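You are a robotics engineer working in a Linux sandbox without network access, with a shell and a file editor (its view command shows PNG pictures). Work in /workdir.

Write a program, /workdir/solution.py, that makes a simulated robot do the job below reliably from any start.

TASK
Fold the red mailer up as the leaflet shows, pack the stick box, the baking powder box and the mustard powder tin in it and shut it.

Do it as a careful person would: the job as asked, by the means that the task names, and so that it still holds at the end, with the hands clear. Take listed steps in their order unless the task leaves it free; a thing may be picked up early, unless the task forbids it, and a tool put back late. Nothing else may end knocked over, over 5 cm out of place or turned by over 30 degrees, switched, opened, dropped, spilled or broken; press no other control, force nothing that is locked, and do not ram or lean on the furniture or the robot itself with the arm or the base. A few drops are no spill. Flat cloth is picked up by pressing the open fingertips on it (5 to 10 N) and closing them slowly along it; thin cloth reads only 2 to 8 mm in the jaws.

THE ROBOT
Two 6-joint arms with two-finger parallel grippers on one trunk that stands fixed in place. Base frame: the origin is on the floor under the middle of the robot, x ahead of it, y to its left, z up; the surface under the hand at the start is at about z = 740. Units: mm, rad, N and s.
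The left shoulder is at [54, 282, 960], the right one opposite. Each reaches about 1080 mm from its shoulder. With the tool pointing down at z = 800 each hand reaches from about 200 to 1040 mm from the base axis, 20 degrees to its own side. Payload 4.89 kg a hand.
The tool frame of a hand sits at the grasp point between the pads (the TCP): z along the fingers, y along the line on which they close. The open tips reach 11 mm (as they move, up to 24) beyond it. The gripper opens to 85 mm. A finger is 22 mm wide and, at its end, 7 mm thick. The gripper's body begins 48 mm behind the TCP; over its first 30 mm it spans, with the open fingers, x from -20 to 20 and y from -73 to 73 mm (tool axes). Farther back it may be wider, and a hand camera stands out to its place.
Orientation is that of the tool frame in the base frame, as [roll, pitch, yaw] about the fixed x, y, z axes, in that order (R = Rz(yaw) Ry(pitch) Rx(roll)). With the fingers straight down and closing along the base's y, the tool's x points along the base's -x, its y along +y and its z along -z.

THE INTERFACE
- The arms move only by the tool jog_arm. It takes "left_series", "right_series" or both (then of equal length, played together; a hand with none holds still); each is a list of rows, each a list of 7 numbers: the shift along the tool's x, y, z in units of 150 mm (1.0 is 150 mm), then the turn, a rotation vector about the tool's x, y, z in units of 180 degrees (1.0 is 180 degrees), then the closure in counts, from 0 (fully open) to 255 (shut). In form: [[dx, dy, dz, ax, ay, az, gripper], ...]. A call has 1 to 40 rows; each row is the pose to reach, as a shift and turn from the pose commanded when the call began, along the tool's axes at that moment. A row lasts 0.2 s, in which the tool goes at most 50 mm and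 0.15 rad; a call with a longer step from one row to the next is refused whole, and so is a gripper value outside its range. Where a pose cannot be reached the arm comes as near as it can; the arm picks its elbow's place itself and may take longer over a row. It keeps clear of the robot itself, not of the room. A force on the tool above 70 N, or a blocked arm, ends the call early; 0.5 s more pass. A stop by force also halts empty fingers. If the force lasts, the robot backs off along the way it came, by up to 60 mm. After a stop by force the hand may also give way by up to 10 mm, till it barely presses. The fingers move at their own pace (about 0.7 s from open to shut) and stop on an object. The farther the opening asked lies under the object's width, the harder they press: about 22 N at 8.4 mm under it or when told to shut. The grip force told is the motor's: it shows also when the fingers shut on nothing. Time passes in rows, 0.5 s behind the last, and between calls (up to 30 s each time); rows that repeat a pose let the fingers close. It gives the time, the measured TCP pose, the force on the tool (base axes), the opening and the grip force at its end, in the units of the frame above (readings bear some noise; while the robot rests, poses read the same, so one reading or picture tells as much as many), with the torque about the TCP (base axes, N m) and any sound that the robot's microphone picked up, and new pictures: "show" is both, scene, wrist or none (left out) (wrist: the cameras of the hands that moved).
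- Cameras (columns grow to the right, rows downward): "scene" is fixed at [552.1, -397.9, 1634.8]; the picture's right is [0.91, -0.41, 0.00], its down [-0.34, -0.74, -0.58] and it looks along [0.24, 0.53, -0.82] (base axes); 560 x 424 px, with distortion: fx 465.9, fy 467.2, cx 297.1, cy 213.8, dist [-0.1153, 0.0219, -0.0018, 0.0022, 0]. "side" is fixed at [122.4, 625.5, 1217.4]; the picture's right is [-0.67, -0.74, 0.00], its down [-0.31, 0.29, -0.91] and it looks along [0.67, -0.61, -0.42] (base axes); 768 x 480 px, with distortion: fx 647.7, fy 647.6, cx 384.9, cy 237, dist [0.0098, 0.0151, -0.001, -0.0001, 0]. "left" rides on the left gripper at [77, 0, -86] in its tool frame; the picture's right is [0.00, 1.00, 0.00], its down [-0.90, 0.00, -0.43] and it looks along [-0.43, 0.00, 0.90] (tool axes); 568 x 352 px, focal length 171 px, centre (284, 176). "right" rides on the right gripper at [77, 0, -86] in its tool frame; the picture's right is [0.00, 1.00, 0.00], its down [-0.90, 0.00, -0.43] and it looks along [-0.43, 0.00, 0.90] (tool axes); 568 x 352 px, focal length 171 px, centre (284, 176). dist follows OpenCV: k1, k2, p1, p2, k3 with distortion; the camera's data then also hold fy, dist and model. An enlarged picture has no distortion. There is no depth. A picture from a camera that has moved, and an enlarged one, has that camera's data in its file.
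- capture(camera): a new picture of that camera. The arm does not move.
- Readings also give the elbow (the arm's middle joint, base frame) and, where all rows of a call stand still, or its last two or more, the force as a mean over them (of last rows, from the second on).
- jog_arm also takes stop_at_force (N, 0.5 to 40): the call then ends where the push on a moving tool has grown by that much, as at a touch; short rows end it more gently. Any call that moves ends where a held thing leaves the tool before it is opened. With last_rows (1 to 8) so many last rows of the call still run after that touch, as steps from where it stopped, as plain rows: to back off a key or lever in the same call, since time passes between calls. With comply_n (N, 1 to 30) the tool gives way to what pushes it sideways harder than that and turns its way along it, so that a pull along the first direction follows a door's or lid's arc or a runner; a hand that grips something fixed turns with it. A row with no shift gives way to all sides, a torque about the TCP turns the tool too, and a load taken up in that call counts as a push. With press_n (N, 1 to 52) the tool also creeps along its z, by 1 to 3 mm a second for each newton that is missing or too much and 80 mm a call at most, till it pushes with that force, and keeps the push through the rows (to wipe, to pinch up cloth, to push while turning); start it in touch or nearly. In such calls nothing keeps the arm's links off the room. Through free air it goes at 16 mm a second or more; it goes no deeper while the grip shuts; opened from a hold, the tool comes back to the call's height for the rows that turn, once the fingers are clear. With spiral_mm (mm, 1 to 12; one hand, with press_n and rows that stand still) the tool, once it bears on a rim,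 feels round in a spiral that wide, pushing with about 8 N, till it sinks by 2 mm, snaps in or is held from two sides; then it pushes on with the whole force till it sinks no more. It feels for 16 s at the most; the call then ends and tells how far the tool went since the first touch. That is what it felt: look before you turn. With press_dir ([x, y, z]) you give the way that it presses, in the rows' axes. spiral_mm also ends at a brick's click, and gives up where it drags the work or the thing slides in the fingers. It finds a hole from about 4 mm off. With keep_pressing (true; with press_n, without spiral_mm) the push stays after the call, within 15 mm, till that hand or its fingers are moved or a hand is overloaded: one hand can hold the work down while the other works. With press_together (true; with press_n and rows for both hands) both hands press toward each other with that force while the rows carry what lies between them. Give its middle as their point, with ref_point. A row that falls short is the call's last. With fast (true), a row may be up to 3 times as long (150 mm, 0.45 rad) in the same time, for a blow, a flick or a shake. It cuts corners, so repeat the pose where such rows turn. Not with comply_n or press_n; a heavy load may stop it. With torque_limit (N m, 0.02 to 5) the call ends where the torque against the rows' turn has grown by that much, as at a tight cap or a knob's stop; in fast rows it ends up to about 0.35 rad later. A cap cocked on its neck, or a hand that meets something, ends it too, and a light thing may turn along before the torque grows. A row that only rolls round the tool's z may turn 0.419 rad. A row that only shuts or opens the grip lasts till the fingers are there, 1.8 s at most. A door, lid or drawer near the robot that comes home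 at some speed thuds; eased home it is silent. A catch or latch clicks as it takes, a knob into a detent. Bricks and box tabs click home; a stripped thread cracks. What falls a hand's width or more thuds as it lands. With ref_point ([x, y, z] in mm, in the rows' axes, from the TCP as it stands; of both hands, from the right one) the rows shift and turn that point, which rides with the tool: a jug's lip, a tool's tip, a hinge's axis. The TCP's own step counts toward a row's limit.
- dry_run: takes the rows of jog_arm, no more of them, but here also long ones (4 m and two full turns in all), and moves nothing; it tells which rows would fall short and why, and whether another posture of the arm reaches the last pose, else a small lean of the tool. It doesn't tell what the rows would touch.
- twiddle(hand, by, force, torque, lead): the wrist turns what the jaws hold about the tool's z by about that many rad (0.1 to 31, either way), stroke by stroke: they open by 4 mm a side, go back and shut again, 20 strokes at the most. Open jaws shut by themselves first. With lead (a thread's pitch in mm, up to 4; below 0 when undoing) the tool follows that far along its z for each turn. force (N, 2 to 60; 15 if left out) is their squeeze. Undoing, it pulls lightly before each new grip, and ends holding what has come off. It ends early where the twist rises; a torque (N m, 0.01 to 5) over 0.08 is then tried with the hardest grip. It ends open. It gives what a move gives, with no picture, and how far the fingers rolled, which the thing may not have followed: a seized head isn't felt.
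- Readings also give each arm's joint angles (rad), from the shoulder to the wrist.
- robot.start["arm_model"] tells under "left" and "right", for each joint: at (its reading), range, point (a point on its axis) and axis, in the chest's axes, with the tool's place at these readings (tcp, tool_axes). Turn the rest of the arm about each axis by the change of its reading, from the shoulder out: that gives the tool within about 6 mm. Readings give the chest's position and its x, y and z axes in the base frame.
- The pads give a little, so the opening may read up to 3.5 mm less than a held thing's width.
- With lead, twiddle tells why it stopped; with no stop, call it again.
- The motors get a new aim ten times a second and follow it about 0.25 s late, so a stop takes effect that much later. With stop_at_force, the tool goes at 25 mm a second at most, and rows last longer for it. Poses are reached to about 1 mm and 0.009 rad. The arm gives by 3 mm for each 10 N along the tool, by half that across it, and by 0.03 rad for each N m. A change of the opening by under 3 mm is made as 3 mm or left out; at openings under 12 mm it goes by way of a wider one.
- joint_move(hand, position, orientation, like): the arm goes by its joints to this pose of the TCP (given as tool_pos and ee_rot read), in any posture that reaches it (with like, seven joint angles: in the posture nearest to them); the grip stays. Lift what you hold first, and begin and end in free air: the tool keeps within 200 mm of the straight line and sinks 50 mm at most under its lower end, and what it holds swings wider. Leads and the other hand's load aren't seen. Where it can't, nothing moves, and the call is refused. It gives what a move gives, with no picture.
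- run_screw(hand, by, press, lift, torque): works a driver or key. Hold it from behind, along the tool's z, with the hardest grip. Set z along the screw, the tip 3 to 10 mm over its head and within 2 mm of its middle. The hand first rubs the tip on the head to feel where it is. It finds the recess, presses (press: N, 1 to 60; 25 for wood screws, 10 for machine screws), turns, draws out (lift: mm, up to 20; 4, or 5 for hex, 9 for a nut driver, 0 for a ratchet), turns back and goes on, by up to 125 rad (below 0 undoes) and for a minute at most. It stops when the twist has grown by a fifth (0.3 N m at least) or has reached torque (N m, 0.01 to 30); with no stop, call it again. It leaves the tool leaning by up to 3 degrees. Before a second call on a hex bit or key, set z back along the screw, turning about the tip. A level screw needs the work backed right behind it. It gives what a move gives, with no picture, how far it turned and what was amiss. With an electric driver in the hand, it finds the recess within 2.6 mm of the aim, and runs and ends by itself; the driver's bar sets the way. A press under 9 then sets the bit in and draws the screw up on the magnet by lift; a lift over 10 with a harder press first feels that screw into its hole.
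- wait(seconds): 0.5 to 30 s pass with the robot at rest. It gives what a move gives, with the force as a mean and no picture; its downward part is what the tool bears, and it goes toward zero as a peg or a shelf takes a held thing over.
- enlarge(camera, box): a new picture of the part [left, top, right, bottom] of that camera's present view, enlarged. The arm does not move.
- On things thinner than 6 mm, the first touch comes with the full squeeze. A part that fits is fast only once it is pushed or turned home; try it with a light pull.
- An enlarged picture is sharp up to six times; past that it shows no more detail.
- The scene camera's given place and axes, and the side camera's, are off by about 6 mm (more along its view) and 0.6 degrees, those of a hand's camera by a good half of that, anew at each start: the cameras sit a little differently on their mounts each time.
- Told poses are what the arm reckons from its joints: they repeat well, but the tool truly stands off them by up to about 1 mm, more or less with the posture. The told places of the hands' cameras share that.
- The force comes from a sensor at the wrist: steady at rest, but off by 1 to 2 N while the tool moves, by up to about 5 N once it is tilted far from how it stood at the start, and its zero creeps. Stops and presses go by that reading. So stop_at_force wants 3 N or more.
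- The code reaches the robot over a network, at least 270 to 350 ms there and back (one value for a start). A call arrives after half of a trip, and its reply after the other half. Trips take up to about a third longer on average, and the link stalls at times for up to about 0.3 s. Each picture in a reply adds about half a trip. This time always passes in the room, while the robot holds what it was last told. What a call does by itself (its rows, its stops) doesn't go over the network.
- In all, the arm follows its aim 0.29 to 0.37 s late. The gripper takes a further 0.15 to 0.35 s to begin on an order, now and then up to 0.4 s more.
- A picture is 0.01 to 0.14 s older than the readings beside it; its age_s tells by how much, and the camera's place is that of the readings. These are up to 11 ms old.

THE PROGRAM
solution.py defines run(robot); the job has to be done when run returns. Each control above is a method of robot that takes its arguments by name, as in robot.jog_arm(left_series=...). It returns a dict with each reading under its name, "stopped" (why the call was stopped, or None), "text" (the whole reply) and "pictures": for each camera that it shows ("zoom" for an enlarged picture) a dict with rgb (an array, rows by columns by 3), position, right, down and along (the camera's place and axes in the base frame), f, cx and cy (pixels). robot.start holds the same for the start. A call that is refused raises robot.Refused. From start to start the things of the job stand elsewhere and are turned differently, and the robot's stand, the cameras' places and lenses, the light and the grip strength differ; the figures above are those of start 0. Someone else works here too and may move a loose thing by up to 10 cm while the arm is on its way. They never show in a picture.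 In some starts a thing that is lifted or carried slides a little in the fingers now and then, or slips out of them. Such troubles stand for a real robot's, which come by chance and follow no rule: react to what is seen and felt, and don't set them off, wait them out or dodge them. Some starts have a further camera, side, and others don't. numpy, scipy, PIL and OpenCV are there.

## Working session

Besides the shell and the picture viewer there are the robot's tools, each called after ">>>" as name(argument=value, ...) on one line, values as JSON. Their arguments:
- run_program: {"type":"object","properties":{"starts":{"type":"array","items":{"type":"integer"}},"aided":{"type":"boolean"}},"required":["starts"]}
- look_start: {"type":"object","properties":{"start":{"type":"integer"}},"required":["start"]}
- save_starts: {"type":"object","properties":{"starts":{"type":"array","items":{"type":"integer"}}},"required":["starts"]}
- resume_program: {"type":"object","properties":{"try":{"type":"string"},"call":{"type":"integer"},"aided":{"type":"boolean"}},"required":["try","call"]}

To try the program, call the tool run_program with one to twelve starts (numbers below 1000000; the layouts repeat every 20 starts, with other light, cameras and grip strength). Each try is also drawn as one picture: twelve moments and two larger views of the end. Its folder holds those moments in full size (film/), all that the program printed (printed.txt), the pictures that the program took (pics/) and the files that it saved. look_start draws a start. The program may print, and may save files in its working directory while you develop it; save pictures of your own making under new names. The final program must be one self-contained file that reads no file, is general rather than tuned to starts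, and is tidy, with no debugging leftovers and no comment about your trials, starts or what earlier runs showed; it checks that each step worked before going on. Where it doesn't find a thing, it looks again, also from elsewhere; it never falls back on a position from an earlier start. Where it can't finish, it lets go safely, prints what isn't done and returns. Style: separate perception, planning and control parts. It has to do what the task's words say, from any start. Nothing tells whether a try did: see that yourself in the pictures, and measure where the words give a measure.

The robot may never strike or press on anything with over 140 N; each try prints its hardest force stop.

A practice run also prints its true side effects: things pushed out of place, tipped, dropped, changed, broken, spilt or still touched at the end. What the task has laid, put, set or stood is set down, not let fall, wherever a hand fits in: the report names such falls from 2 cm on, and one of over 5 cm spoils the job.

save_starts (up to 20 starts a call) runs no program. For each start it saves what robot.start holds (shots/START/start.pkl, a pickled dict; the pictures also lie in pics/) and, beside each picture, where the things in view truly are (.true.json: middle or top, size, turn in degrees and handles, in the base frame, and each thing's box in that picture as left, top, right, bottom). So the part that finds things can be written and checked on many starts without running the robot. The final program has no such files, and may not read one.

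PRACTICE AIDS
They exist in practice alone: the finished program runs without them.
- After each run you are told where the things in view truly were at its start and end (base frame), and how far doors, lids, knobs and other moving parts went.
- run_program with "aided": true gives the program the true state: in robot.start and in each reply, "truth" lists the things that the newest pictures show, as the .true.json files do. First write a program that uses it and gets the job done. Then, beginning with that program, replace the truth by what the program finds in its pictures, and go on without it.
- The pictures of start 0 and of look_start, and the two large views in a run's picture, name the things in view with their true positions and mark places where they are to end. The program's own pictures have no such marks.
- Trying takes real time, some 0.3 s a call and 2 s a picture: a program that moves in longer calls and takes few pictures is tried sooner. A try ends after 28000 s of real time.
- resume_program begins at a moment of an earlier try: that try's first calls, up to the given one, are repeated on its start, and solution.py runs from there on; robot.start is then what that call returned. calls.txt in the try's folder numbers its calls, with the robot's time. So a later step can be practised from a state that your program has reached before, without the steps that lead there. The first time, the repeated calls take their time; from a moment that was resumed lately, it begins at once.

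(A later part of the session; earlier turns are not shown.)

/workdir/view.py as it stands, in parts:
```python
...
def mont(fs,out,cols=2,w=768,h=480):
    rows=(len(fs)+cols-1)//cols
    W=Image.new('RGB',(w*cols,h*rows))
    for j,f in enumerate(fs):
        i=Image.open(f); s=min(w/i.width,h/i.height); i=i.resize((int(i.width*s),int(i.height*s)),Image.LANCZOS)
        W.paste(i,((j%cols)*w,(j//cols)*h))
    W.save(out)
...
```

```bash
cd /workdir && cmp solution.py final_c.py && echo same && wc -l solution.py && python3 -c "import glob;from view import mont;mont([sorted(glob.glob(r+'/pics/*.png'))[-1] for r in sorted(glob.glob('runs/113_*'))],'/tmp/v.png',3,500,310)"; ls runs/113_start120; grep -n -i -E "truth|open\(|pickle|imwrite|np\.save|start [0-9]|trial|debug" solution.py | head -20
```

```text
same
2030 solution.py
calls.txt
film
film.png
pics
printed.txt
solution.py
497:                trial = values + sign * size * steps * (np.arange(len(steps)) == i)
498:                result = score(trial)
500:                    values, best = trial, result
```

View /tmp/v.png

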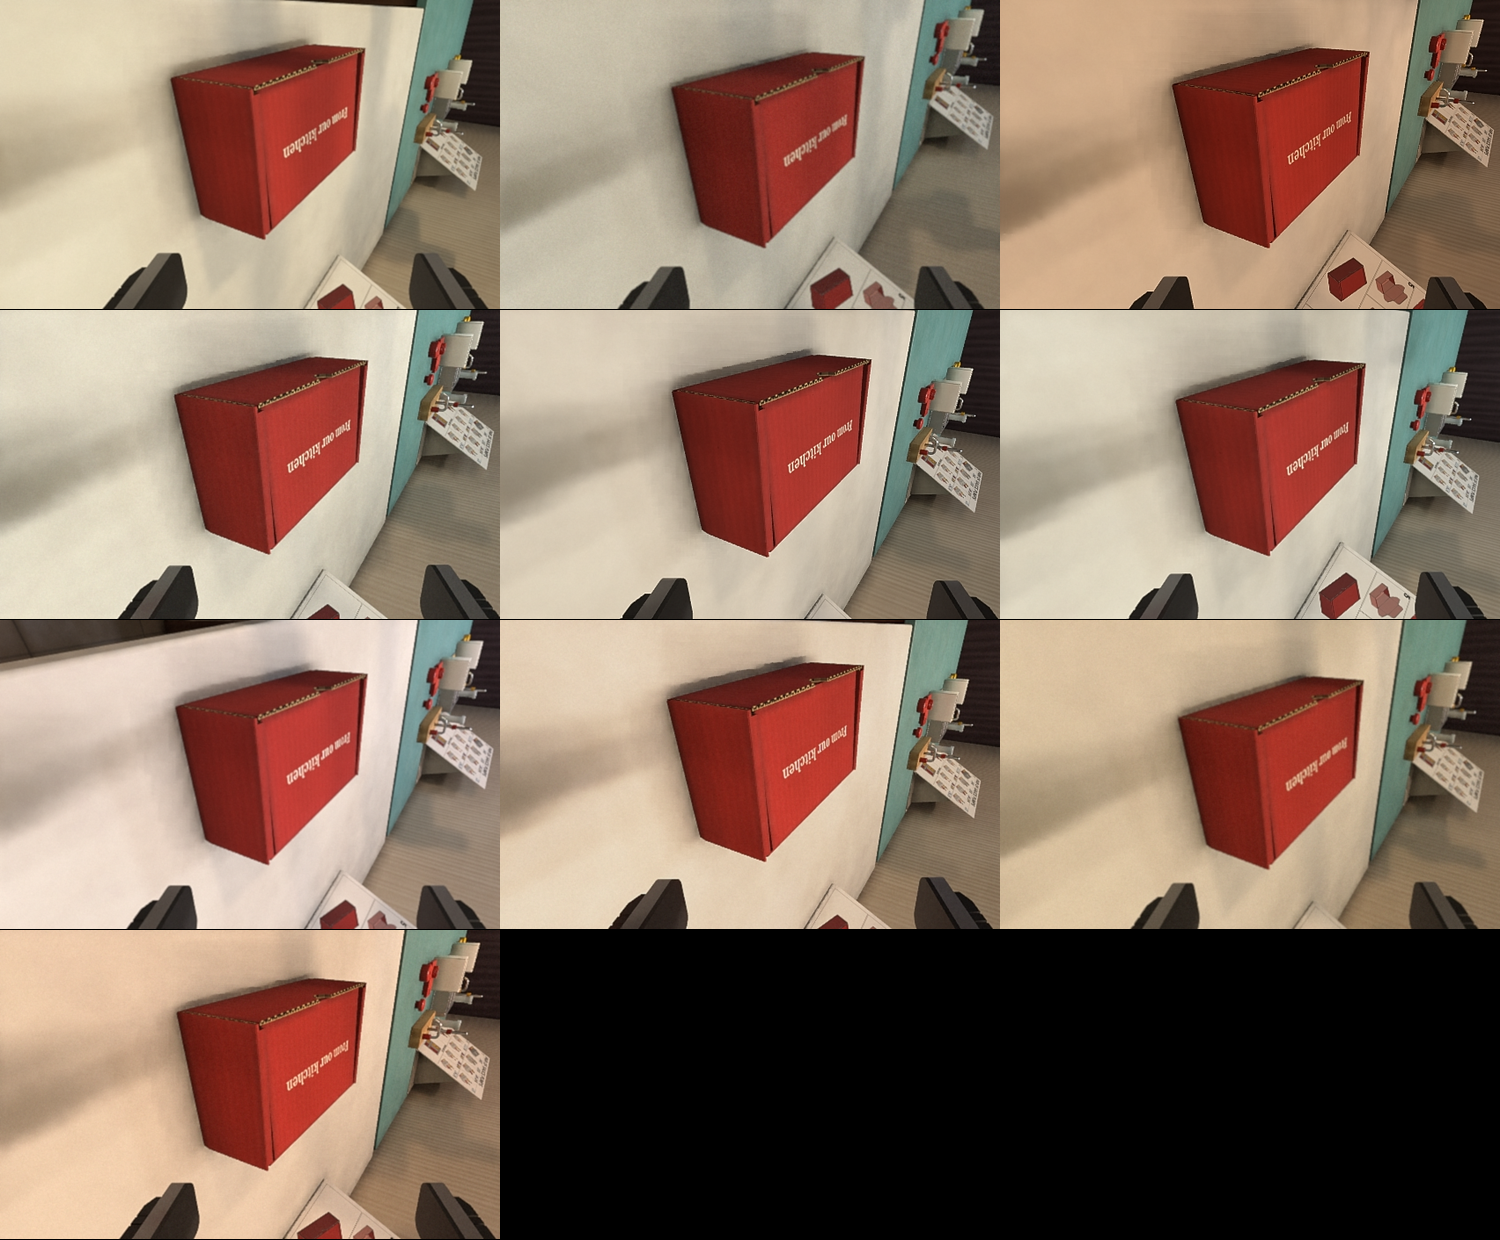

